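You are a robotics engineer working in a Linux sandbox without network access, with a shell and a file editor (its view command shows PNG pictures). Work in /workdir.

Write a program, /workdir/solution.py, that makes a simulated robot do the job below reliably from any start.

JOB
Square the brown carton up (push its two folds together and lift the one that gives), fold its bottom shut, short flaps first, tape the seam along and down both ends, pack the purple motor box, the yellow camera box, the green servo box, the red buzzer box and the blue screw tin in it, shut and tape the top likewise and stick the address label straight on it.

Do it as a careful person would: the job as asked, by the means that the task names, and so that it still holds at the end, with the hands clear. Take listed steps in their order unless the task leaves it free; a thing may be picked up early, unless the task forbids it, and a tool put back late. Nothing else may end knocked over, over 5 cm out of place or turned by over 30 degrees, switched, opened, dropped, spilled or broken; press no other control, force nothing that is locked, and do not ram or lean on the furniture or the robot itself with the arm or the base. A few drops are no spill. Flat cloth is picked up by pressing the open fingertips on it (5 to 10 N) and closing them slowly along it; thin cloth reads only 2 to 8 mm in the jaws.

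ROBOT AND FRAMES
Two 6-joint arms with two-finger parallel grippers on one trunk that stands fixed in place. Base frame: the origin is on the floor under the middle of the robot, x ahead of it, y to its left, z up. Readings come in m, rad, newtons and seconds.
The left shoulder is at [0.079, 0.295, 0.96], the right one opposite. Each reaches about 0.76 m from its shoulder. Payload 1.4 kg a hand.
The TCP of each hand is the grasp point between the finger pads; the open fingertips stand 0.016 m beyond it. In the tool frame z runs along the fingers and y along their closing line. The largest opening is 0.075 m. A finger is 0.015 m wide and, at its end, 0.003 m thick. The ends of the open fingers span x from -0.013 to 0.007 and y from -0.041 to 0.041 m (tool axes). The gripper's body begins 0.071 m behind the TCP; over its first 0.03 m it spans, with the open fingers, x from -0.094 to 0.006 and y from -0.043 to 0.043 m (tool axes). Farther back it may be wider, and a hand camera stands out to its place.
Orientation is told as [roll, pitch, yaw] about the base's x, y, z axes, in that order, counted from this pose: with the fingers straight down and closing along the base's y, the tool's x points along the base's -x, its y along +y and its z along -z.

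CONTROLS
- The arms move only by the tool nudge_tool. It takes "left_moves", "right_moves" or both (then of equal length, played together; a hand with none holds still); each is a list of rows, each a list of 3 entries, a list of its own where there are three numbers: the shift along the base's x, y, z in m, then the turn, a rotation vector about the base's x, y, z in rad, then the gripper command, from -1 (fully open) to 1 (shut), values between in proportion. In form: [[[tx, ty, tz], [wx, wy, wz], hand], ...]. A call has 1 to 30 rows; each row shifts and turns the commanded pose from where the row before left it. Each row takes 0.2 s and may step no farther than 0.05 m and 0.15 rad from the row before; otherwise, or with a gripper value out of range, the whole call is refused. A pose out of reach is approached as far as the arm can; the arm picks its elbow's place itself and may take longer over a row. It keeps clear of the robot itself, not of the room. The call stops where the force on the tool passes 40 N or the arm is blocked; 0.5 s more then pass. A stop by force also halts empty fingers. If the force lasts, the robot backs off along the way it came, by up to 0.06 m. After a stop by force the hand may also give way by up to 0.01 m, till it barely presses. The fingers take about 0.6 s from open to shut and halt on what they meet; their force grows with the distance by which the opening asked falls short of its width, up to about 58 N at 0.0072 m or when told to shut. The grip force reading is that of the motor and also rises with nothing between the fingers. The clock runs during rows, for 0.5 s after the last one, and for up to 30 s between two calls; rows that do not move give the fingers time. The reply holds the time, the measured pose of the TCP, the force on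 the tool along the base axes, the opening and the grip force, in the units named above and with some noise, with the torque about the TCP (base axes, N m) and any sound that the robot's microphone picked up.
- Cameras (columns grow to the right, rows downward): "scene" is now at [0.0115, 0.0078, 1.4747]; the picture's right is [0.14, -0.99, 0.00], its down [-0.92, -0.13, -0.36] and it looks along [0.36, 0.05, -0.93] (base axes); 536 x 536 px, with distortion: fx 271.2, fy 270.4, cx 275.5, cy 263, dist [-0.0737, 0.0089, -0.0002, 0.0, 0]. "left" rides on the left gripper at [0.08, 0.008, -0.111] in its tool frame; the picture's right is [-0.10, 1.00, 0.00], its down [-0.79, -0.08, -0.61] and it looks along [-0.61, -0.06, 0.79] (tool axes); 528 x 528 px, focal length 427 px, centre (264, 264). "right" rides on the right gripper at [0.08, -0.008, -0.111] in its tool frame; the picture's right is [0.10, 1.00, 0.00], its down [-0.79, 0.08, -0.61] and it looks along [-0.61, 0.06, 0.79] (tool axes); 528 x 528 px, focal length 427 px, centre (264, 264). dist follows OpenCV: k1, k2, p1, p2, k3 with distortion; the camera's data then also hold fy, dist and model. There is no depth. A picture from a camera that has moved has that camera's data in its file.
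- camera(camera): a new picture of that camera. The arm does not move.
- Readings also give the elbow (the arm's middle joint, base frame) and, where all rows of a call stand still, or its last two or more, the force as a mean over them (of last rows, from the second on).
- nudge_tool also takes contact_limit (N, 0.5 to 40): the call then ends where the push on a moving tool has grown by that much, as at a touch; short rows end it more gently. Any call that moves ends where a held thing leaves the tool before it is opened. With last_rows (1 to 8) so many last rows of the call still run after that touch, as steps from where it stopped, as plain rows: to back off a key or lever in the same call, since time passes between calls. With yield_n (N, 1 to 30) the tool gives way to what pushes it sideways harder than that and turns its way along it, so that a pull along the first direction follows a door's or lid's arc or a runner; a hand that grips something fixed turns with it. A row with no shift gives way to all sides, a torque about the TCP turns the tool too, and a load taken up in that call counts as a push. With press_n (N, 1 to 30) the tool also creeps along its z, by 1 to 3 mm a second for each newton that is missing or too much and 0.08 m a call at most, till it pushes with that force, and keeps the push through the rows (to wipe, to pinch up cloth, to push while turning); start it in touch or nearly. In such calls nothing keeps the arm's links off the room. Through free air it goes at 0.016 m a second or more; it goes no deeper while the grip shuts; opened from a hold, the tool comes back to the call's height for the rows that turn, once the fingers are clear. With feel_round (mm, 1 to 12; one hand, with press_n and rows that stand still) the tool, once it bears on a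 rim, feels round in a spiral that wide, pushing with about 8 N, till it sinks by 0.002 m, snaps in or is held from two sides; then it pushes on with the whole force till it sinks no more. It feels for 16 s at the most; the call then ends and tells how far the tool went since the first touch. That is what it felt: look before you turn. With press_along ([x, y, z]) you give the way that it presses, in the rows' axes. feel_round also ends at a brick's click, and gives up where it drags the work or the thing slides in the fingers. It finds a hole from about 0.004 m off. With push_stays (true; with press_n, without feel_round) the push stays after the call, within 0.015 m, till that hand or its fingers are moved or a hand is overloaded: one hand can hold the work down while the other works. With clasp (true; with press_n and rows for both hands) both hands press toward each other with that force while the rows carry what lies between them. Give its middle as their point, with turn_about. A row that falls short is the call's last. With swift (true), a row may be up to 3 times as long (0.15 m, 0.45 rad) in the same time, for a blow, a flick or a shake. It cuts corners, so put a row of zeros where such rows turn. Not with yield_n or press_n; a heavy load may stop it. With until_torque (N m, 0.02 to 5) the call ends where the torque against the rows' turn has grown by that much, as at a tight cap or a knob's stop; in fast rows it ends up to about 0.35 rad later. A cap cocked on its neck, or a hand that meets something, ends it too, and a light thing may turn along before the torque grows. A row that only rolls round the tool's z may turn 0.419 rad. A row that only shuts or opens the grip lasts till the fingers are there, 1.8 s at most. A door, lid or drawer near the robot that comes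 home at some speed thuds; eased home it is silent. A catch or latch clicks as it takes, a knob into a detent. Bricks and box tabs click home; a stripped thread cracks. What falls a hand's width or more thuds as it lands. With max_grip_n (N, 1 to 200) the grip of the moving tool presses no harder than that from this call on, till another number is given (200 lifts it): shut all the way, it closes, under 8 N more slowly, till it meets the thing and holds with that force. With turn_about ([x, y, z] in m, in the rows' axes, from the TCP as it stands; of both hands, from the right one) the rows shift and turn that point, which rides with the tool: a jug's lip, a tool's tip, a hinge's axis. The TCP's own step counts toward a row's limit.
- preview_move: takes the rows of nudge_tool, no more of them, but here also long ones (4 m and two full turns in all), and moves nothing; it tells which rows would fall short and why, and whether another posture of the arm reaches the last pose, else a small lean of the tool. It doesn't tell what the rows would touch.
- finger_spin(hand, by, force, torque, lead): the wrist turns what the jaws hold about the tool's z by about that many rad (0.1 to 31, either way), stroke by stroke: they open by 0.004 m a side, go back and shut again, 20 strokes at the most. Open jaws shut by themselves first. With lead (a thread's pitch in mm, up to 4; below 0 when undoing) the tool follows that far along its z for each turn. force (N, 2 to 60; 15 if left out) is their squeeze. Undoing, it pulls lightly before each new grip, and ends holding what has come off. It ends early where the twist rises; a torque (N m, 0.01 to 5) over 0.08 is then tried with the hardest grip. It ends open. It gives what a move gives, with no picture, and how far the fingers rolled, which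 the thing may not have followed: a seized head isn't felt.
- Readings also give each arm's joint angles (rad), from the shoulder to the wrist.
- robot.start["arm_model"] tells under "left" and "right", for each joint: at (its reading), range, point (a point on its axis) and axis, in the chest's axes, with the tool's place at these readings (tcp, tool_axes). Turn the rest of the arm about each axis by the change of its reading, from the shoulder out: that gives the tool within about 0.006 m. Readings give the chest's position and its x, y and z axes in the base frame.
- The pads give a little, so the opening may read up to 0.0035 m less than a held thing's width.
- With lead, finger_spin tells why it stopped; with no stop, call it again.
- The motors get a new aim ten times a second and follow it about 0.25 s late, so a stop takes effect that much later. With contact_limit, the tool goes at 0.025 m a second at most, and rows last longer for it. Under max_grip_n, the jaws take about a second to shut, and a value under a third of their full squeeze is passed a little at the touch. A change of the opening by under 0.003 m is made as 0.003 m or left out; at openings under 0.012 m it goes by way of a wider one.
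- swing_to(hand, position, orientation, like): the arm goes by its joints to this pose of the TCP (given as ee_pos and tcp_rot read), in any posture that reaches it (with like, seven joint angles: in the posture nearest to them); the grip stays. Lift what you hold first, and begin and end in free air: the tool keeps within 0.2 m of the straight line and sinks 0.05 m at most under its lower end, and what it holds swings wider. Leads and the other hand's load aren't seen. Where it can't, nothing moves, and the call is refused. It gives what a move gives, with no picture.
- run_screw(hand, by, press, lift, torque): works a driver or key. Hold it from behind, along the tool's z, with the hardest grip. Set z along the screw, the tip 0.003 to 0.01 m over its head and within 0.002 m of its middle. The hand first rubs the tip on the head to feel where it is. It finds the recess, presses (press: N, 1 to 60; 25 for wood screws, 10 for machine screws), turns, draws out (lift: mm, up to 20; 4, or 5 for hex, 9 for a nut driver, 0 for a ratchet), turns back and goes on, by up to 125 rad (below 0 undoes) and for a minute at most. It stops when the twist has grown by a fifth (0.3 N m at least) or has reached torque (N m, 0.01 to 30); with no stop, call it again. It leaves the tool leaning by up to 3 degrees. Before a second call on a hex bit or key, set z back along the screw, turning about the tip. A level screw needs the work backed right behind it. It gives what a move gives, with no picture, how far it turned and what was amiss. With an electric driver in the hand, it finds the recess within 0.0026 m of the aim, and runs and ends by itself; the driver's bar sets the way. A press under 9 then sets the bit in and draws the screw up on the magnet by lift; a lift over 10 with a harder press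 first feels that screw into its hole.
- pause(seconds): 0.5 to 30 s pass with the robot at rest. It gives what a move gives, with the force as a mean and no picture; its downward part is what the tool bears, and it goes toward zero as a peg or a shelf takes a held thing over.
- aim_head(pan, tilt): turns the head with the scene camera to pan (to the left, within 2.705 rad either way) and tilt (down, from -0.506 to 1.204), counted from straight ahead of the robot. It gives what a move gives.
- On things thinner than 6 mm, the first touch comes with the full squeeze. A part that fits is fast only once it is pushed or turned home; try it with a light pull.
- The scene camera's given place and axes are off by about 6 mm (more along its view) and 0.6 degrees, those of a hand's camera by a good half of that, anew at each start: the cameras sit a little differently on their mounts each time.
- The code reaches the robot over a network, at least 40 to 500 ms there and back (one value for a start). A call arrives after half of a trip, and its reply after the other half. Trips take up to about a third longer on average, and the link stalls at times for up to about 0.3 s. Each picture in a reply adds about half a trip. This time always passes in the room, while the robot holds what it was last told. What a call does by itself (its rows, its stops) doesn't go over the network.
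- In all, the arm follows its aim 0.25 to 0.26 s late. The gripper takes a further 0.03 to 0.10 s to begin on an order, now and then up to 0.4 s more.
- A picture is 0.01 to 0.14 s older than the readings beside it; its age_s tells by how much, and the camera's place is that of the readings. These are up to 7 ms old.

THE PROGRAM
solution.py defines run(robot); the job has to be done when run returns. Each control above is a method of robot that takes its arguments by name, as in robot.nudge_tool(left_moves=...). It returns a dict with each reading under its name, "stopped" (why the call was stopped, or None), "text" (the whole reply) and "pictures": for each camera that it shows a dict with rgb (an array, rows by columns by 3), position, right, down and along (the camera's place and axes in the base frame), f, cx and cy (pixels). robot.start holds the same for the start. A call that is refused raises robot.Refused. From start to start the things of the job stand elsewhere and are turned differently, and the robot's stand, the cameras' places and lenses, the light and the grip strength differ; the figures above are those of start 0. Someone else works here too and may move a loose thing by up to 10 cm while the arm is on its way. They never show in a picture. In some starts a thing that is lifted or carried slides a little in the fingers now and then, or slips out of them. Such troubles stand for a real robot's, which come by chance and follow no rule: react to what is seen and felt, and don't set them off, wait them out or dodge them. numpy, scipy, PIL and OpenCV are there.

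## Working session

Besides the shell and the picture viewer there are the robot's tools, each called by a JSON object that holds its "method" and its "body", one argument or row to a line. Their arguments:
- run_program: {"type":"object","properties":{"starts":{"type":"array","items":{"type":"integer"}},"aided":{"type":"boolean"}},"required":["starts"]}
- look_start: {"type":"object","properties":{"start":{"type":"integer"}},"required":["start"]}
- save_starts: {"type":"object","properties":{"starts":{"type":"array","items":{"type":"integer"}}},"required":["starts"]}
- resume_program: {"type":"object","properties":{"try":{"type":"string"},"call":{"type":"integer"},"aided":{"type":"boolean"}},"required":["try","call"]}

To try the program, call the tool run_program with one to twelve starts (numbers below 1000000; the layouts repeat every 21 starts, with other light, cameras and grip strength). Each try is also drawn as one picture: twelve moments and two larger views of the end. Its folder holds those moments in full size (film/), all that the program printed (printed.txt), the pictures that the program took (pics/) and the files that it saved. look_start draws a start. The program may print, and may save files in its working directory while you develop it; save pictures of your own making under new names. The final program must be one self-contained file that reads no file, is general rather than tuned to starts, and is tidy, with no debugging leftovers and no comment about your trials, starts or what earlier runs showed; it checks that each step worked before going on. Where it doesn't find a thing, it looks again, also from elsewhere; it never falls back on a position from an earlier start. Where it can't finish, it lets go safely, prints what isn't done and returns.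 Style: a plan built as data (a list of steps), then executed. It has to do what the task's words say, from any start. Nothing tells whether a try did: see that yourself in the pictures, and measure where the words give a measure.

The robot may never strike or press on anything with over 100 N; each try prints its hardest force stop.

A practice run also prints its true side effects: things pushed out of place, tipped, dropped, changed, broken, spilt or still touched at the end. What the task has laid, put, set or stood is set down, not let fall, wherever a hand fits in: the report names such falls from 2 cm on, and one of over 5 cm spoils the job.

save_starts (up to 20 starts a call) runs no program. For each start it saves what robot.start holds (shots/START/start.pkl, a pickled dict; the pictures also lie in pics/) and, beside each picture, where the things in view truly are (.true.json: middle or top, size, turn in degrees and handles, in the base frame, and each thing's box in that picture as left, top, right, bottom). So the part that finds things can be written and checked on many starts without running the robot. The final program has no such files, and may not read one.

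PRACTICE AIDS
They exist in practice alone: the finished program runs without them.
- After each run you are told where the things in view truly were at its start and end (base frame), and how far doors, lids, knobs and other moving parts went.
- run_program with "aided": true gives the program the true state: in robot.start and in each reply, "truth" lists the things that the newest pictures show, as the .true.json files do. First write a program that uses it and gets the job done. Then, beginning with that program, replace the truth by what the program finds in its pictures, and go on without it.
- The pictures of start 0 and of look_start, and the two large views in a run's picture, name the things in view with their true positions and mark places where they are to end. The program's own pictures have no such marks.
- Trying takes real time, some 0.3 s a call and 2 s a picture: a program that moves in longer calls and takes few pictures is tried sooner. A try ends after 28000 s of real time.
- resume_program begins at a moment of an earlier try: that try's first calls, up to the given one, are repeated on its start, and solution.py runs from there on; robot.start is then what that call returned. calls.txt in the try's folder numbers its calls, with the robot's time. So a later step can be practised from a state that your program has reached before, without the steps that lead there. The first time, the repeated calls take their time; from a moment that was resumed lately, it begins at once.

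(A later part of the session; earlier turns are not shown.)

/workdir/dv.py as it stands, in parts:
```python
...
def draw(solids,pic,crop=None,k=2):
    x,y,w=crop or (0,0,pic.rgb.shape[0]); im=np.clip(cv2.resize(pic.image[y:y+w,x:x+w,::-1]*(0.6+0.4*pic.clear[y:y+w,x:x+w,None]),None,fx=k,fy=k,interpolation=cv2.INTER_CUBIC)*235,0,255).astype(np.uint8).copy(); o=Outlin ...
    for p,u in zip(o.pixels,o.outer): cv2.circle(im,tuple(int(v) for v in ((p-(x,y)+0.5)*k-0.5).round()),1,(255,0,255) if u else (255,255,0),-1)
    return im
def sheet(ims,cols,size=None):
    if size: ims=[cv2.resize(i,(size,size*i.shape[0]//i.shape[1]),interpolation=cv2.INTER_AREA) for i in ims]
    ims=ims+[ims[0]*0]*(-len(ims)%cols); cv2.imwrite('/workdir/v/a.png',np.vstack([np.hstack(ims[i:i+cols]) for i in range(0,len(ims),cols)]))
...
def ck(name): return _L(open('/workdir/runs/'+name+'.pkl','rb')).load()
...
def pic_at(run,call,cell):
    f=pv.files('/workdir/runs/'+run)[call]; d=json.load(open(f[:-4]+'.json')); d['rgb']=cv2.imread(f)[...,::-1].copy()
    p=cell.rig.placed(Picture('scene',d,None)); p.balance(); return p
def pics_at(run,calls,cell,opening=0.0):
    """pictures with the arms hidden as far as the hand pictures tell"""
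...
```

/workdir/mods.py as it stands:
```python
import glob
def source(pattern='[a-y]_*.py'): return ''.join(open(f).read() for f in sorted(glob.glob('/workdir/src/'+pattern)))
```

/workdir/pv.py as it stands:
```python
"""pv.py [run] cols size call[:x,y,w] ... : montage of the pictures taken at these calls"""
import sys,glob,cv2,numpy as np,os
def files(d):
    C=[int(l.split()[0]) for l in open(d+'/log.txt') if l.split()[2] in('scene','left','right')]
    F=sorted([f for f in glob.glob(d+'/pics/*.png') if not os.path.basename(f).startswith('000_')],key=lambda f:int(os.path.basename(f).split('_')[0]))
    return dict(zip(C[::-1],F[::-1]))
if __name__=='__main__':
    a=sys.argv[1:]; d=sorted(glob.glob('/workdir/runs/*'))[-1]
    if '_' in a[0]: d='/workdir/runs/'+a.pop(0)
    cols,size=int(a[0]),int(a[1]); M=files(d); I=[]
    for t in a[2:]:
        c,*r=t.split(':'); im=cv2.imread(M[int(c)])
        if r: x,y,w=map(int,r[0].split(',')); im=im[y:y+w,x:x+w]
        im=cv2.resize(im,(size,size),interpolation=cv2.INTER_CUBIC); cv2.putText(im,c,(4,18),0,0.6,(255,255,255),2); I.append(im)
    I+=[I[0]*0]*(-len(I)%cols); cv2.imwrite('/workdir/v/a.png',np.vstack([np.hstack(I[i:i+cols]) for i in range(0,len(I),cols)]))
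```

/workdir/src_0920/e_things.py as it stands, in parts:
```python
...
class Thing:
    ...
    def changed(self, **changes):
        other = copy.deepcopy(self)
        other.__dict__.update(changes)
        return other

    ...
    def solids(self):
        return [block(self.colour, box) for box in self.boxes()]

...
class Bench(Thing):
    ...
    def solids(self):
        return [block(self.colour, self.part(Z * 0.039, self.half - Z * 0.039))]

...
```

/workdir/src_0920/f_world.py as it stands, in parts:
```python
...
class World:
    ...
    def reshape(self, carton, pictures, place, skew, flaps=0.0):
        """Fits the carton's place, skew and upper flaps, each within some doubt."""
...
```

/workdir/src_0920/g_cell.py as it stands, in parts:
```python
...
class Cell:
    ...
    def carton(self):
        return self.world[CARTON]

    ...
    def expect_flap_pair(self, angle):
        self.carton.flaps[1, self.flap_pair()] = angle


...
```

```bash
cd /workdir; cat src/c_rig.py; cat src/i_folding.py
```

```text
# ---------------------------------------------------------------------------------------------------------------------
# The robot: moves and pictures in the calibrated frame
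# ---------------------------------------------------------------------------------------------------------------------

class Rig:
    """Sends moves to the robot and keeps track of what each hand was last told."""

    def __init__(self, robot):
        self.robot, self.reply, self.sounds = robot, dict(robot.start), []
        self.arms = {hand: Arm(hand) for hand in SIDE}
        self.head_mount = np.zeros(6)
        self.width = {hand: self.opening(hand) for hand in SIDE}
        self.aim, self.order, self.eye, self.fresh, self.gains = {}, {}, {}, {}, {}
        for hand in SIDE:
            self.take_over(hand)
            (p, R), camera = self.read_pose(hand), Picture(hand, robot.start['pictures'][hand], None)
            self.eye[hand] = (camera.p - p) @ R, R.T @ camera.R

    def call(self, control, **arguments):
        reply = getattr(self.robot, control)(**arguments)
        self.reply.update(reply)
        if control != 'camera':
            self.fresh.clear()
        self.sounds += [str(value) for key, value in reply.items() if 'heard' in key]
        return reply

    def opening(self, hand):
        return self.reply[hand + '_opening']

    def read_joints(self, hand):
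        return np.delete(self.reply[hand + '_joint angles'], 2)

    def read_pose(self, hand):
        turn = Rotation.from_euler('xyz', self.reply[hand + '_tcp_rot']).as_matrix()
        return np.array(self.reply[hand + '_ee_pos']), turn @ DOWN

    def joints(self, hand):
        return self.read_joints(hand) + self.arms[hand].slack(self.read_joints(hand))

    def pose(self, hand):
        return self.arms[hand].true_pose(self.read_pose(hand), self.read_joints(hand))

    def place_of(self, hand, spot=TIP):
        p, R = self.pose(hand)
        return p + R @ spot

    def take_over(self, hand):
        """After a stop the command of either hand is where that hand stands."""
        self.aim[hand], self.order[hand] = self.pose(hand), self.read_pose(hand)

    def off_course(self, hand):
        """Whether a free, empty hand rests farther from its order than the joints' friction accounts for."""
        (p, R), (p0, R0) = self.read_pose(hand), self.order[hand]
        return norm(p - p0) > 0.01 or norm(unspin(R @ R0.T)) > 0.05

    def renew_aim(self, hand):
        """After a change to the arm's model the same order means another aim."""
        self.aim[hand] = self.arms[hand].true_pose(self.order[hand], self.read_joints(hand))

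    def picture(self, name):
        """A camera's picture; it is taken anew once the robot has moved."""
        if name not in self.fresh:
            self.fresh[name] = self.call('camera', camera=name)['pictures'][name]
        joints = None if name == 'scene' else self.read_joints(name)
        picture = self.placed(Picture(name, self.fresh[name], joints, self.gains.get(name, 1.0)))
        self.gains[name] = picture.balance()
        for hand, arm in self.arms.items():
            arm.hide_in(picture, self.joints(hand), self.opening(hand))
        return picture

    def placed(self, picture, noise=0.0):
        """Gives a picture the true place of its camera."""
        (p, R), mount = picture.reading, self.head_mount
        if picture.name != 'scene':
            arm = self.arms[picture.name]
            (p, R), mount = arm.true_pose((p, R), picture.joints, noise), arm.mount
        picture.p, picture.R = p + R @ mount[:3], R @ spin(mount[3:])
        return picture

    def track(self, ways, step, turn):
        """Cuts the hands' lists of waypoints into equally many short steps."""
        now = {hand: self.aim[hand] + (self.width[hand],) for hand in ways}
        track = {hand: [] for hand in ways}
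        for i in range(max(map(len, ways.values()))):
            legs = {}
            for hand, way in ways.items():
                goal, (p, R, width) = way[min(i, len(way) - 1)], now[hand]
                require(np.isfinite(goal[0]).all(), 'a pose is out of reach')
                legs[hand] = goal[0] - p, unspin(goal[1] @ R.T), goal[2] if len(goal) > 2 else width
            count = int(max(max(norm(d) / step, norm(w) / turn) for d, w, _ in legs.values()) - 1e-6) + 1
            for hand, (d, w, width) in legs.items():
                for _ in range(count):
                    now[hand] = now[hand][0] + d / count, spin(w / count) @ now[hand][1], width
                    track[hand].append(now[hand])
        return track

    def move(self, ways, step=0.035, turn=0.12, hold=0, **options):
        """Moves one or both hands along straight lines through waypoints. Returns why it stopped short, if it did."""
        track = self.track({hand: way if isinstance(way, list) else [way] for hand, way in ways.items()}, step, turn)
        rows, orders = {hand: [] for hand in ways}, {hand: [] for hand in ways}
        for hand, arm in ((hand, self.arms[hand]) for hand in ways):
            track[hand] += track[hand][-1:] * hold
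            last, order = self.aim[hand], self.order[hand]
            for goal in track[hand]:
                new = order
                if norm(goal[0] - last[0]) + np.abs(goal[1] - last[1]).max() > 1e-7:
                    q = arm.joints(*goal[:2])
                    new = arm.reading_for(goal, q if np.isfinite(q).all() else self.joints(hand))
                rows[hand].append([(new[0] - order[0]).tolist(), unspin(new[1] @ order[1].T).round(9).tolist(),
                                   float(np.clip(1 - 2 * goal[2] / OPEN, -1, 1))])
                orders[hand].append(new)
                last, order = goal, new
        count = len(next(iter(rows.values())))
        for first in range(0, count, 30):
            end = min(first + 30, count)
            reply = self.call('nudge_tool', **{hand + '_moves': rows[hand][first:end] for hand in ways}, **options)
            short = any('out of reach' in key for key in reply)
            for hand in ways:
                self.aim[hand], self.width[hand] = track[hand][end - 1][:2], track[hand][end - 1][2]
                self.order[hand] = orders[hand][end - 1]
            if reply['stopped'] or short:
                for hand in SIDE if reply['stopped'] else ways:
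                    self.take_over(hand)
                return reply['stopped'] or 'cut short, out of reach'
        return None

    def go(self, ways, **options):
        stopped = self.move(ways, **options)
        require(not stopped, f'a move was {stopped}')

    def nudge(self, hand, shift, **options):
        return self.move({hand: shifted(self.aim[hand], shift)}, **options)

    def jaws(self, hand, width, **options):
        self.move({hand: self.aim[hand] + (width,)}, hold=3, **options)
        return self.opening(hand)


class Servo:
    """Moves hands in short calls and learns from each by how much the soft joints leave them behind."""

    def __init__(self, rig, limit=0.025):
        self.rig, self.limit = rig, limit
        self.lead = {hand: np.zeros(3) for hand in SIDE}
        self.miss = {hand: np.zeros(3) for hand in SIDE}

    def go(self, goals, step=0.008, **options):
        stopped = self.rig.move({hand: shifted(goal, self.lead[hand]) for hand, goal in goals.items()}, step, **options)
        require(not stopped or 'left the tool' in stopped, f'a move was {stopped}')
        for hand, goal in goals.items():
            self.miss[hand] = self.rig.pose(hand)[0] - goal[0]
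            self.lead[hand] = np.clip(self.lead[hand] - 0.8 * self.miss[hand] * (not stopped), -self.limit, self.limit)

    def follow(self, hand, way, step=0.015):
        for pose in way:
            self.go({hand: pose}, step)

    def press(self, ways, forces, spot=TIP, step=0.01, **options):
        """Moves along waypoints while the world pushes a spot of each hand with a force, which sets the depth."""
        self.rig.go({hand: [self.rig.arms[hand].pressing(shifted(pose, self.lead[hand]), forces[hand], spot)
                            for pose in way] for hand, way in ways.items()}, step=step, **options)
        for hand, way in ways.items():
            miss, normal = self.rig.pose(hand)[0] - way[-1][0], unit(forces[hand])
            self.miss[hand] = miss - normal * (miss @ normal)
            self.lead[hand] = np.clip(self.lead[hand] - 0.6 * self.miss[hand], -self.limit, self.limit)

    def worst(self):
        return max(norm(miss) for miss in self.miss.values())


# ---------------------------------------------------------------------------------------------------------------------
# Moving the standing carton, folding its flaps and turning it over
# ---------------------------------------------------------------------------------------------------------------------

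# Where the carton is best reached for a job, as (x, y, yaw), half the length and width that it needs there, and the
# part of that which has to be on the table.
Spot = namedtuple('Spot', 'place half foot', defaults=[HALF[:2]])
OPENING_SPOT = Spot(vec(0.47, 0.05, 90), vec(0.21, 0.125), vec(0.11, 0.14))
SHORT_FLAP_SPOT = Spot(vec(0.45, 0.03, 90), vec(0.135, 0.1))
TAPING_SPOT = Spot(vec(0.45, 0.0, 158), vec(0.15, 0.11))
PACKING_SPOT = Spot(vec(0.44, 0.03, 90), vec(0.17, 0.1))


def work_spot(cell, spot):
    """The nearest place to a spot where the carton stands well on the table and clear of other things."""
    shifts = grid(np.arange(-0.05, 0.1, 0.01), np.arange(-0.08, 0.09, 0.01), [0]).T
    middles, R = level(spot.place, TABLE + 0.04) + shifts, yawed(spot.place[2])
    area = middles[:, None] + grid(*(np.linspace(-h, h, 9) for h in spot.half), [0]).T @ R.T
    corners = middles[:, None] + grid(*((-h, h) for h in spot.foot), [0]).T @ R.T
    cost = norm(shifts) + 5 * np.maximum(-0.004 - cell.world[BENCH].room(corners).min(1), 0)
    for name, thing in cell.world.things.items():
        if name not in (BENCH, CARTON):
            overlap = np.maximum(0.01 - box_gaps(area - 0.02 * Z * (name in SIZES), 0, thing.boxes()).min(1), 0)
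            cost += overlap * (1.5 if name in SIZES else 10)
    return level(middles[cost.argmin()], spot.place[2])


def drag(cell, goal):
    """Pinches an upright flap and slides the carton to a place, or half way there."""
    carton, rig = cell.carton, cell.rig
    change, u = np.r_[goal[:2] - carton.place[:2], wrap(goal[2] - carton.place[2], 180)], np.linspace(0, 1, 7)
    fixed = cell.world.boxes(CARTON, BENCH, *cell.items())
    courses = [carton.place + change * np.stack([u ** k, u ** k, u ** (1 / k)], -1) for k in (1, 0.4, 2.5)]
    sweeps = [joined(*(carton.changed(place=place).balls(0.008) for place in course)) for course in courses]
    best = int(np.argmax([min(box_gaps(*sweep, fixed).min(), 0.01) for sweep in sweeps]))
    cell.need_room(sweeps[best], joined(*(carton.changed(place=place).surroundings(0.024) for place in courses[best])))
    pitch, turn, aside = options(range(-50, 51, 10), (1, -1), (0, -0.03, 0.03))
    candidates = []
    for stops, side in itertools.product(([0, 0, 1, 2, 3, 4, 5, 6, 6], [0, 0, 1, 2, 3, 3]), range(4)):
        flap, places = carton.boxes()[3 * side + 2], courses[best][stops]
        if abs(carton.flaps[1, side]) > 25:
            continue
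        along, turns = flap.axes[:, 1], yawed(places[:, 2] - carton.place[2])
        point = flap.centre + flap.axes[:, 0] * (PINCH - FLAP / 2) + times(aside, along) - level(carton.place)
        p = level(places) + apply(turns, point)
        p[:, [0, -1]] += 0.055 * Z
        R = turns @ tool(leaning(along, pitch), times(turn, along))
        cost = 0.003 * np.abs(pitch) + 3 * np.abs(aside) + 0.5 * (pitch * turn > 25) + 0.5 * (len(stops) < 9)
        for hand in SIDE:
            choice = cell.choose(hand, (p, R), 0.05, cost, (CARTON,))
            candidates.append(choice._replace(index=places[-1]))
    choice = best_of(*candidates)
    hand, servo = choice.hand, Servo(rig)
    cell.travel(hand, choice.way[0], 0.05)
    way = cell.confirm(CARTON, choice.way[:2], 'scene') + choice.way[2:]
    servo.follow(hand, way[:2])
    if caught := rig.jaws(hand, 0, max_grip_n=200) > 0.001:
        rig.go({hand: [shifted(pose, servo.lead[hand]) for pose in way[2:-1]]}, step=0.012, turn=0.08)
        servo.go({hand: way[-2]})
        cell.expect(CARTON, place=choice.index)
    rig.jaws(hand, 0.04)
    rig.nudge(hand, 0.055 * Z)
    require(caught, 'the fingers missed the flap')


def slide_to(cell, spot, slack=1):
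    for slack in slack + np.arange(5) / 4:
        cell.look(CARTON)
        cell.see_carton(skew=2, flaps=4)
        error = (goal := work_spot(cell, spot)) - cell.carton.place
        if norm(error[:2]) < 0.014 * slack and abs(wrap(error[2], 180)) < 4 * slack:
            return
        drag(cell, goal)
    raise Trouble('the carton does not get to its place')


def away(normal):
    """The level direction along a wall that leads away from the robot."""
    along = np.cross(normal, Z)
    return along * np.sign(along[0])


def crease_short_flap(cell, hand):
    """One hand backs the opposite wall. The other folds the flap in with one finger and then squeezes it against its
    wall, so that it stays shut."""
    carton, rig, helper = cell.carton, cell.rig, OTHER[hand]
    side, hinge, out = carton.side(Y * SIDE[hand])
    ahead, push = away(out), 0.012
    lean, pitch, turn = options((38, 29), (5, 20, 35, 45), (1, -1))
    wall = carton.side(-out)[1] - 0.012 * ahead - 0.025 * Z
    poses = at(wall - times(vec(0.04, CARD / 2 - push), out), tool(leaning(out, lean) + times(tan(pitch), ahead),
                                                                  times(turn, ahead)), 0.018 * Z)
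    brace = best_of(cell.choose(helper, poses, 0, 0.002 * (pitch - lean), (CARTON,)))

    a, r = np.arange(0, 111, 10), 0.058
    inside = np.r_[-0.035, -0.02, r * sin(a) - 0.005 * cos(a), 0.045, 0.03, 0.013, 0.003, 0.05, 0.05]
    height = np.r_[r, r, r * cos(a) + 0.002 * sin(a), [-0.02] * 5, 0.035]
    widths = np.r_[[OPEN] * (len(a) + 2), 0.055, 0.035, 0.02, 0, OPEN, OPEN]
    high, low = options(range(0, 51, 5), range(0, 36, 5))
    R = tool(leaning(ahead, low + (high - low) * (height + 0.02) / (r + 0.02)), -ahead)
    poses = at(hinge - 0.012 * ahead + times(push - inside + widths / 2, out) + times(height, Z), R, TIP)
    cost = 0.002 * high + 0.005 * low + 0.002 * np.abs(high - low)
    fold = best_of(cell.choose(hand, poses, OPEN, cost, (CARTON,), other=brace.swept))

    way = [shifted(fold.way[0], 0.01 * out)] + [pose + (width,) for pose, width in zip(fold.way[1:], widths[1:])]
    (beside, against), way = cell.approach_carton({helper: brace.way, hand: way}, (0, OPEN)).values()
    rig.go({helper: against}, step=0.015)
    servo = Servo(rig, 0.02)
    try:
        for pose in way[1:-2]:
            servo.go({hand: pose}, hold=3 * (pose[2] == 0), max_grip_n=200)
    finally:
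        rig.move({hand: shifted(way[-2], servo.lead[hand])}, 0.008, hold=1)
        rig.move({hand: way[-1]})
        rig.move({helper: beside})
    cell.carton.flaps[1, side] = 100


def fold_bottom_short_flaps(cell):
    for attempt in range(6):
        unfolded = [hand for hand, angle in zip(SIDE, cell.see_flap_pair()) if angle < 78]
        if not unfolded:
            return
        if abs(wrap(cell.carton.place[2] - SHORT_FLAP_SPOT.place[2], 180)) > 14:
            slide_to(cell, SHORT_FLAP_SPOT)
        crease_short_flap(cell, unfolded[0])
    raise Trouble('a short flap does not stay shut')


def plan_flap_pair(cell, angles, gaps, reach, face, axes, spot):
    """Waypoints for both hands' tips on the flaps to the left and right: at some angles, gaps and reaches from the
    hinge, on the outer (1) or inner (-1) face. axes(out, ahead, pitch) gives the tool's axes."""
    choices, pitch = {}, options(range(0, 46, 5))[0]
    for hand in SIDE:
        _, hinge, out = cell.carton.side(Y * SIDE[hand])
        up, off = times(cos(angles), Z) - times(sin(angles), out), times(sin(angles), Z) + times(cos(angles), out)
        points = hinge + times(reach, up) + times(face * (CARD / 2 + gaps), off)
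        R = axes(out, away(out), pitch)
        choices[hand] = best_of(cell.choose(hand, at(points, R, spot), 0, 0.005 * pitch, (CARTON,))).way
    return choices


def sweep_flap_pair(cell, ways, last, dwell=0):
    """Takes both hands through their waypoints: feeling its way up to the last one given, and briskly from there."""
    rig, ways, servo = cell.rig, cell.approach_carton(ways, (0, 0)), Servo(cell.rig)
    for i in range(last + 1):
        try:
            servo.go({hand: ways[hand][i] for hand in SIDE})
            require(i < 2 or servo.worst() < 0.022, 'a flap jams')
        except Trouble:
            rig.move({hand: ways[hand][i::-1] for hand in SIDE}, 0.015)
            raise
    if dwell:
        rig.call('pause', seconds=dwell)
    rig.go({hand: ways[hand][last + 1:] for hand in SIDE}, step=0.015)


def fold_long_flaps(cell):
    """Folds both long flaps down at once; they spring back half way."""
    for attempt in range(4):
        now = cell.see_flap_pair()
        if now.min() > 42:
            return
        require(attempt < 3, 'the long flaps do not fold')
        first = min(now.min(), 0)
        angles = np.r_[first, first, np.linspace(first, 90, 10), 94, 70, 50, 0]
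        gaps = np.r_[0.038, 0.018, np.linspace(0.0025, 0.0005, 11), 0.011, 0.016, 0]
        ways = plan_flap_pair(cell, angles, gaps, np.r_[[0.058] * 15, 0.085], 1, lambda out, ahead, pitch: tool(
            leaning(-out, 33) + times(tan(pitch * np.interp(angles, (0, 94), (1, 0.7))), ahead), -ahead), TIP)
        sweep_flap_pair(cell, ways, 12)
        cell.expect_flap_pair(52)


def flare_short_flaps(cell):
    """Bends the top's short flaps outwards, out of the way of the packing hands."""
    for attempt in range(4):
        now = cell.see_flap_pair()
        if now.max() < -22:
            return
        require(attempt < 3, 'the short flaps do not stay open')
        first = max(now.max(), 0)
        angles = np.r_[first, first, np.linspace(first + 10, -70, 6), -50, -30, -20]
        ways = plan_flap_pair(cell, angles, np.r_[0.022, 0.022, np.zeros(9)], np.r_[0.095, [0.055] * 9, 0.1], -1,
                              lambda out, ahead, pitch: tool(leaning(-out, 30) + times(tan(pitch), ahead), out),
                              CORNER)
        sweep_flap_pair(cell, ways, 7)
        cell.expect_flap_pair(-33)


def fold_top_short_flaps(cell):
    """Folds both short flaps far into the carton and holds them there, so that they spring back no more than level."""
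    for attempt in range(4):
        now = cell.see_flap_pair()
        if now.min() > 83 - 2 * attempt:
            return
        require(attempt < 3, 'the short flaps do not stay shut')
        first = min(now.min() - 5, 50)
        angles = np.r_[first, first, np.linspace(first, 128 + 5 * attempt, 13), 100, 80, 60, 40, 20]
        lean = np.interp(angles, (0, 100), (50, 29))
        ways = plan_flap_pair(cell, angles, np.r_[0.03, 0.015, np.zeros(17), 0.01], np.r_[0.07, [0.055] * 18, 0.07], 1,
                              lambda out, ahead, pitch: tool(leaning(-out, lean) + times(tan(pitch), ahead), out),
                              vec(-0.013, 0, 0.016))
        sweep_flap_pair(cell, ways, 14, 22)
        cell.expect_flap_pair(82)


def swing_over(cell):
    """Both hands clamp the open flaps that the carton stands on between their fingertips, off its middle. Lifted, it
    swings over about that line, and is set down on its taped end."""
    carton, rig, left = cell.carton, cell.rig, cell.carton.side(Y)[2]
    ahead, pivot = away(left), vec(0.04, 0, -0.088)
    turns = vec(0, 5, 10, 20, 30, 40, 50, 60, 70, 80, 90, 100, 110, 120, 131, 140, 150, 155, 160, 165, 170, 175, 180)
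    swing = about(-Y, turns)
    rise = np.maximum(*(apply(swing, pivot + vec(HALF[0], 0, z))[:, 2] for z in (LONG_HINGE + FLAP, 0.001 - HALF[2])))
    rise += np.interp(turns, (131, 150, 155), (0, 0.015, 0))
    forth = apply(swing, pivot + 0.012 * Z)[:, 0] + np.interp(turns, (0, 90, 140, 165), (0, 0.02, 0.03, -0.01))
    line = level(carton.place, TABLE) + times(forth, ahead) + times(rise, Z)
    line = np.vstack([line[0] + 0.02 * Z, line[0], line, line[-1], line[-1] + 0.05 * Z])
    gaps = np.r_[0.025, 0.008, np.zeros(len(turns)), 0.03, 0.035]
    cell.need_room(joined(carton.balls(0.006), carton.changed(place=carton.place + 0.025 * ahead).balls(0.006)))
    ways, (pitch, lean) = {}, options((40, 30, 50), (35, 28))
    for hand in SIDE:
        out, cost = left * SIDE[hand], 0.005 * np.abs(pitch - 40) - 0.01 * lean
        R = tool(leaning(-out, lean) + times(tan(pitch), ahead), -ahead)
        poses = at(line + times(HALF[1] + 0.002 + gaps, out), R, CORNER)
        ways[hand] = best_of(cell.choose(hand, poses, 0, cost, (CARTON,), room=0.008)).way
    ways, servo = cell.approach_carton(ways, (0, 0)), Servo(rig, 0.02)
    servo.go({hand: ways[hand][1] for hand in SIDE})
    servo.lead = {hand: lead / 2 for hand, lead in servo.lead.items()}
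    for stage in np.split(np.arange(2, len(turns) + 2), (1, 3, 5, 7, 9, 11, 13, 15, 17, 19, 21, 22)):
        servo.press({hand: [ways[hand][i] for i in stage] for hand in SIDE},
                    {hand: 7 * SIDE[hand] * left for hand in SIDE}, CORNER)
    rig.go({hand: ways[hand][-2:] for hand in SIDE}, step=0.008)
    cell.expect(CARTON, place=carton.place + ahead * (forth[-1] + pivot[0]), flaps=np.array([[90.0] * 4, [0.0] * 4]))


def turn_over(cell):
    bottom_up = np.array([[0.0] * 4, [90.0] * 4])
    for attempt in range(4):
        cell.look(CARTON)
        if cell.carton.changed(flaps=bottom_up).tape_shares(*cell.pictures('scene'))[0] < 0.4:
            cell.expect(CARTON, flaps=bottom_up[::-1].copy())
            return cell.see_carton(3, 1, 6)
        require(attempt < 3, 'the carton does not turn over')
        cell.expect(CARTON, flaps=bottom_up)
        swing_over(cell)
```

```bash
cd /workdir; cat > t73.py <<'EOF'
from dv import *
run='102_start52'; c,n,_=ck(run+'/s7'); print(c.carton.place,c.carton.flaps[1],c.carton.skew)
s0=pic_at(run,273,c); P=pics_at(run,[297,298,299],c,0.037); s1=pic_at(run,288,c)
for k,p in(('273',s0),('288',s1)):
    t,r=c.world.reshape(c.carton,[p],2,0,6); print(k,t.place,t.flaps[1],r.match)
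ct=c.carton.changed(flaps=c.carton.flaps.copy()); c.expect_flap_pair(90)
t,r=c.world.reshape(c.carton,P,0.5,0,0); print(t.place,r.match)
t2,r=c.world.reshape(c.carton,P,2,0,12); print(t2.place,t2.flaps[1],r.match)
sheet([draw(ct.solids(),s0,(200,150,176),3),draw(ct.solids(),s1,(200,150,176),3),draw(t.solids(),P[0],(200,150,176),3),draw(t.solids(),P[1],None,1),draw(t2.solids(),P[0],(200,150,176),3),draw(t2.solids(),P[1],None,1)],3)
EOF
python t73.py; ls runs/102_start52/film | head -30
```

```text
[  0.4605  -0.0077 156.5892] [45.3666 92.3366 45.9615 90.9643] 91.78127072526489
273 [  0.4604  -0.0077 156.5367] [45.1757 92.3217 45.002  90.8438] 0.6307124906069942
288 [  0.4603  -0.0077 156.435 ] [45.1591 92.2028 44.3454 90.6361] 0.6158443889981814
[  0.4519  -0.0176 157.9206] 0.27806715806220467
[  0.4551  -0.019  157.8127] [77.7247 92.392  89.6245 90.9315] 0.3356037632183483
00_0s.png
01_80s.png
02_205s.png
03_331s.png
04_449s.png
05_511s.png
06_613s.png
07_706s.png
08_745s.png
09_811s.png
10_849s.png
11_912s.png
```

View /workdir/v/a.png

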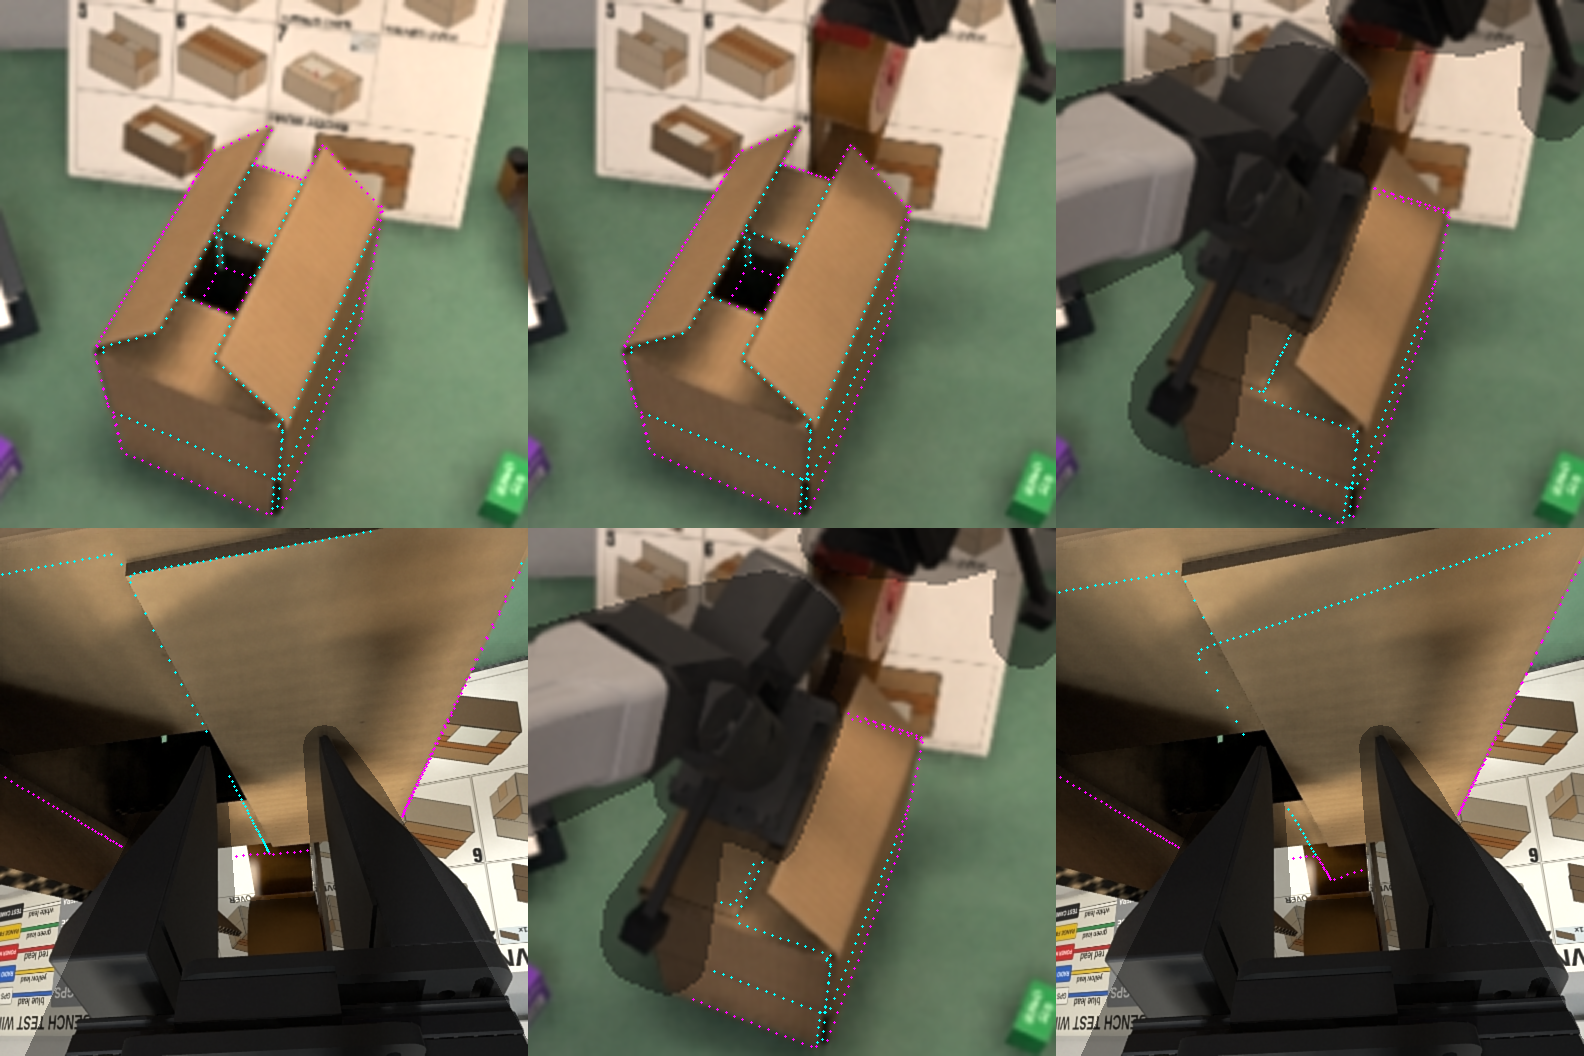

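```bash
cd /workdir; sed -n '415,428p;476,484p' runs/102_start96/log.txt | cut -c1-150; sed -n '112,126p' runs/102_start39/log.txt | cut -c1-170; python pv.py 102_start96 3 528 419 420 425 
```

```text
415 764 9 flare_short_flaps:2024/sweep_flap_pair:1993 lF[ 0  0 -3] o0.0 442.7,157.1,187.9 rF[ 0  2 -2] o0.0 452.7,-110.8,185.1  
416 769 17 park:1332/travel_both:1323 lF[2 1 2] o0.0 344.5,420.3,299.0 rF[ 3 -2  2] o0.0 342.7,-419.7,296.5  
417 0 scene g:2952/see_carton:1441   
418 776 15 pick:2134/travel:1312 rF[-1 -1  2] o56.1 657.3,-191.3,69.9  
419 0 right pick:2135/confirm:1406   
420 0 scene pick:2135/confirm:1406   
421 779 4 let_go_safely:2826 rF[ 1  0 -3] o56.1 660.6,-190.6,106.9  
422 783 15 park:1334/travel:1312 rF[-1  2 -3] o56.1 343.2,-420.9,295.5  
423 0 scene pack:2282/look:1386   
424 789 15 pick:2134/travel:1312 rF[-7 -2  2] o56.1 655.1,-191.9,70.2  
425 0 right pick:2135/confirm:1406   
426 0 scene pick:2135/confirm:1406   
427 792 4 let_go_safely:2826 rF[ 0  0 -3] o56.1 659.7,-191.7,106.7  
428 795 15 park:1334/travel:1312 rF[ 4 -2  2] o56.1 340.5,-420.4,296.6  
476 894 15 park:1334/travel:1312 rF[ 2 -2  3] o56.1 339.8,-420.5,297.1  
477 0 scene pack:2282/look:1386   
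478 901 15 pick:2134/travel:1312 rF[-8 -2  1] o56.1 653.2,-190.6,72.4  
479 0 right pick:2135/confirm:1406   
480 0 scene pick:2135/confirm:1406   
481 903 3 pick:2136/follow:549 rF[-1  0  2] o56.1 652.4,-191.4,42.9  
482 904 3 pick:2136/follow:549 rF[-4 -1  2] o56.1 654.8,-194.9,10.9  
483 905 1 pick:2136/follow:549 rF[-7 -2  2] o56.1 658.7,-193.5,10.8  
484 907 4 pack:2290/pick:2138 rF[-4 -2  2] o42.8 658.5,-193.7,10.3  
112 288 4 set_aside:2222/set_down:2174 rF[ 0  0 -1] o53.6 641.7,-244.4,67.6  
113 292 15 park:1334/travel:1312 rF[ 4 -1  2] o53.6 340.4,-421.3,295.4  
114 0 scene square_up:1771/look:1386   
115 298 15 push_carton:1762/travel:1312 lF[1 0 2] o0.0 450.4,215.8,41.8  
116 0 scene push_carton:1763/confirm:1406   
117 300 1 push_carton:1763/follow:549 lF[-1  0  2] o0.0 450.9,215.9,42.1  
118 302 3 push_carton:1763/follow:549 lF[-4  2  9] o0.0 447.8,216.9,4.9  
119 303 1 push_carton:1763/follow:549 lF[ 2 -1 -2] o0.0 452.2,214.3,5.7 stopped in row 1 (left hand): the force on the tool passed i 
120 305 4 let_go_safely:2826 lF[ 0  0 -2] o0.0 451.5,214.6,45.0  
121 310 15 park:1334/travel:1312 lF[-1 -1 -3] o0.0 339.3,423.8,295.3  
122 0 scene square_up:1771/look:1386   
123 316 14 push_carton:1762/travel:1312 lF[0 1 3] o0.0 448.0,216.1,39.9  
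124 0 scene push_carton:1763/confirm:1406   
125 318 1 push_carton:1763/follow:549 lF[0 0 3] o0.0 448.6,216.1,40.3  
126 320 3 push_carton:1763/follow:549 lF[ 1 -1  2] o0.0 448.7,218.6,5.9  
```

View /workdir/v/a.png

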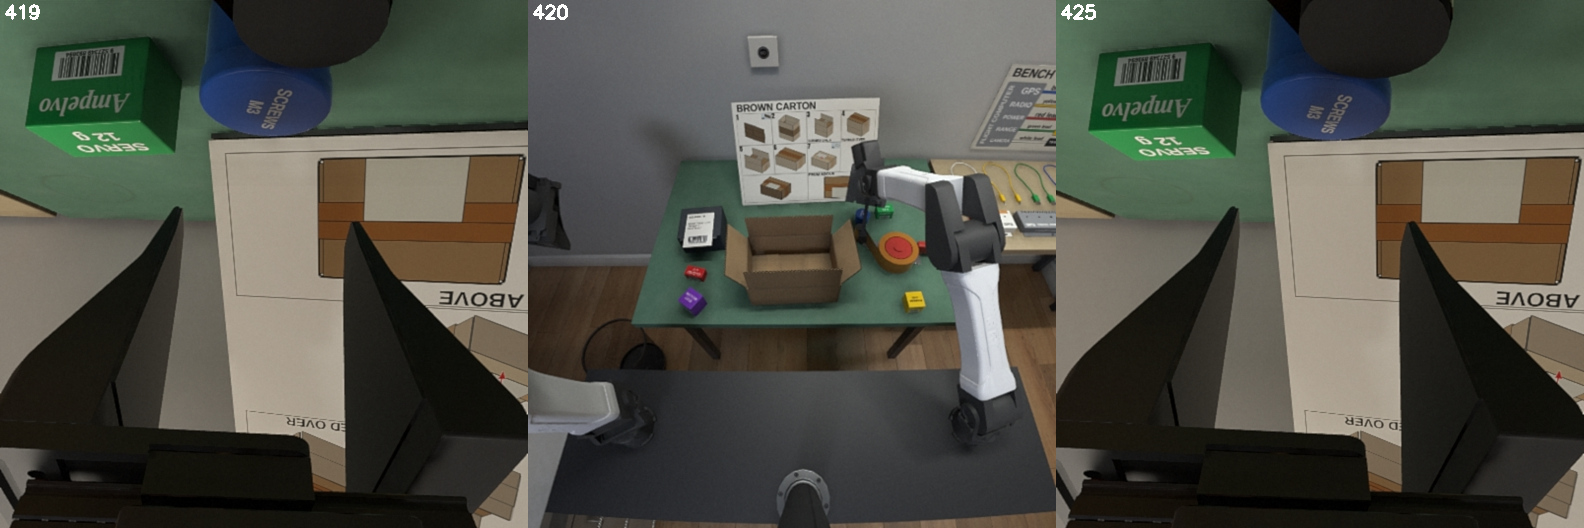

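```bash
cd /workdir; cat src/f_world.py
```

```text
# ---------------------------------------------------------------------------------------------------------------------
# Finding the things, and calibrating arms and cameras against them
# ---------------------------------------------------------------------------------------------------------------------

BENCH, BOARD, CARTON, GUN, FEEDER = 'table', 'board', 'brown carton', 'tape gun', 'label feeder'
BODY = [Box(vec(0, 0, 0.79), np.eye(3), vec(0.165, 0.42, 0.108)), Box(vec(0, 0, 1.2), np.eye(3), vec(0.06, 0.05, 0.4))]
GOOD_MATCH = 0.3


class World:
    """What is known of the things that stand on the table."""

    def __init__(self, things=()):
        self.things = dict(things)

    def __getitem__(self, name):
        return self.things[name]

    def having(self, changes):
        return World({name: thing for name, thing in {**self.things, **changes}.items() if thing})

    def boxes(self, *left_out):
        boxes = [box for name, thing in self.things.items() if name not in left_out for box in thing.boxes()]
        return BODY + boxes + ([self[BENCH].neighbour()] if BENCH in self.things else [])

    def screens(self, *left_out):
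        """The solids that may hide something."""
        return [solid._replace(colour=None) for name, thing in self.things.items()
                if name not in left_out + (BENCH,) for solid in thing.solids()]

    def refine(self, name, thing, pictures, scale=1.0):
        """Fits the place of a thing that is about where it is thought to be."""
        screens = self.screens(name)
        result = fit(lambda place: (thing.changed(place=place).solids() + screens, pictures),
                     thing.place, thing.doubt * scale)
        return thing.changed(place=result.values), result

    def reshape(self, carton, pictures, place, skew, flaps=0.0):
        """Fits the carton's place, skew and upper flaps, each within some doubt."""
        screens = self.screens(CARTON)
        expected = np.r_[carton.place, carton.skew, carton.flaps[1]]
        spread = np.r_[carton.doubt * place, skew, np.broadcast_to(flaps, 4)]

        def shaped(some):
            values = expected.copy()
            values[spread > 0] = some
            return carton.changed(place=values[:3], skew=values[3], flaps=np.array([carton.flaps[0], values[4:]]))

        result = fit(lambda some: (shaped(some).solids() + screens, pictures), expected[spread > 0],
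                     spread[spread > 0], (1, 0.5, 0.25))
        return shaped(result.values), result

    def likeliest(self, states, pictures):
        """The one of some states of the carton that fits the pictures best, each fitted or else searched for."""
        fits = [self.reshape(state, pictures, 2.5, 1 if state.skew < 5 else 6) for state in states]
        if max(result.match for _, result in fits) < 1.4 * GOOD_MATCH:
            found = [self.search(CARTON, state, pictures) for state in states]
            fits += [self.reshape(state, pictures, 1, 1 if state.skew < 5 else 6) for state in found if state]
        return max((state for state, _ in fits), key=lambda state: agreement(state.solids(), pictures[0]))

    def patches(self, name, thing, picture):
        """Middle and direction of the patches on the table that have a thing's colour and about its area."""
        step, z = 0.004, TABLE + thing.height + thing.mark[2]
        points = np.stack(np.broadcast_arrays(*np.ogrid[0.18:1.1:step, -0.66:0.66:step], z), -1)
        mask = sample(picture.likeness(thing.colour) * picture.clear, picture.project(points)) > 0.45
        if BENCH in self.things:
            mask &= self[BENCH].room(points) > (0.004 if thing.colour == 'card' else -0.015)
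        for solid in self.screens(name, CARTON):
            mask[mask] = np.isinf(entry(solid.corners, picture.p, points[mask] - picture.p))
        mask = cv2.morphologyEx(mask.astype(np.uint8), cv2.MORPH_CLOSE, np.ones((3, 3)))
        mask = cv2.morphologyEx(mask, cv2.MORPH_OPEN, np.ones((3, 3)))
        _, labels, stats, _ = cv2.connectedComponentsWithStats(mask)
        misfit = np.abs(np.log(stats[1:, cv2.CC_STAT_AREA] * step ** 2 / thing.area))
        for index in np.argsort(misfit)[:min(3, (misfit < 1.5).sum())]:
            middle, (a, b), angle = cv2.minAreaRect((points[labels == index + 1][:, :2] * 1000).astype(np.float32))
            yield vec(*middle, 0) / 1000, angle + 90 * (b > a)

    def search(self, name, thing, pictures):
        """Tries a thing on all patches of its colour. Returns it at the best place, or None."""
        best, score = None, 0.7 * GOOD_MATCH
        for picture in pictures:
            for middle, long_side in self.patches(name, thing, picture):
                for yaw in thing.yaws(long_side):
                    place = np.r_[(middle - yawed(yaw) @ thing.mark)[:2], yaw]
                    found, result = self.refine(name, thing.changed(place=place), pictures, 1.5)
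                    merit = result.match * min(1, result.seen + 0.4) * found.credit(picture)
                    if merit > score:
                        best, score = found, merit
        return best and self.refine(name, best, pictures, 0.5)[0]

    def survey(self, pictures):
        """Looks for all that has not been found yet. Returns the names still missing."""
        wanted = {BENCH: Bench(), BOARD: Board(), CARTON: Carton(), GUN: Gun(), FEEDER: Feeder()}
        wanted.update({name: Item(name) for name in (PURPLE, YELLOW, GREEN, TIN, RED)})
        for name, thing in wanted.items():
            if name not in self.things and (found := self.search(name, thing, pictures)):
                self.things[name] = found
        return [name for name in wanted if name not in self.things]


def calibrate(rig, world, pictures):
    """Fits the errors of head and arms, the places of the things and the joints' play in each picture (the first one
    is the head's) to the outlines: coarsely arm by arm, then picture by picture, and at last all together."""
    names = [name for name in world.things if name not in (BENCH, BOARD)]
    parts = [(np.zeros(6), vec(6, 6, 9, 10, 10, 10) / 1000)] + [(Arm.USUAL_ERRORS, Arm.ERROR_SPREAD)] * 2
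    parts += [(np.zeros(6), np.full(6, 0.002))] * len(pictures[1:])
    parts += [(world[name].place, vec(0.02, 0.02, 10)) for name in names]
    expected, spread = (np.concatenate(column) for column in zip(*parts))
    slots = np.split(np.arange(len(expected)), np.cumsum([len(part[0]) for part in parts]))
    plays, places, values = slots[2:2 + len(pictures)], slots[2 + len(pictures):], expected.copy()

    @functools.lru_cache(64)
    def solids(name, *place):
        return world[name].changed(place=vec(*place)).solids()

    def stage(values, shown):
        rig.head_mount = values[slots[0]]
        for arm, slot in zip(rig.arms.values(), slots[1:]):
            arm.set_errors(values[slot])
        return ([solid for name, slot in zip(names, places) for solid in solids(name, *values[slot])],
                [rig.placed(pictures[i], values[plays[i]]) for i in shown])

    def fit_some(slot, shown, widths, *rounds):
        def partial(some):
            values[slot] = some
            return stage(values, shown)
        result = fit(partial, values[slot], widths, *rounds)
        values[slot] = result.values
        return result.match

    for hand, slot in zip(rig.arms, slots[1:]):
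        shown, coarse = [i for i, picture in enumerate(pictures) if picture.name == hand], [0, 1, 2, 4, *range(6, 12)]
        fit_some(slot[coarse], shown, 1.2 * spread[slot[coarse]] + 0.005, (1, 0.4, 0.2), (3,))
    matches = [fit_some(plays[i], [i], np.full(6, 0.02), (1, 0.4), (3, 2)) for i in range(1, len(pictures))]
    shown = [0] + [i + 1 for i, match in enumerate(matches) if match > GOOD_MATCH]
    result = fit(lambda values: stage(values, shown), expected, spread * 0.5, (), (3, 2, 1.2), values)
    stage(result.values, shown)
    for name, slot in zip(names, places):
        world[name].place = result.values[slot]
    for hand in SIDE:
        rig.renew_aim(hand)
    return result.match, min(sum(pictures[i].name == hand for i in shown) for hand in SIDE)
```

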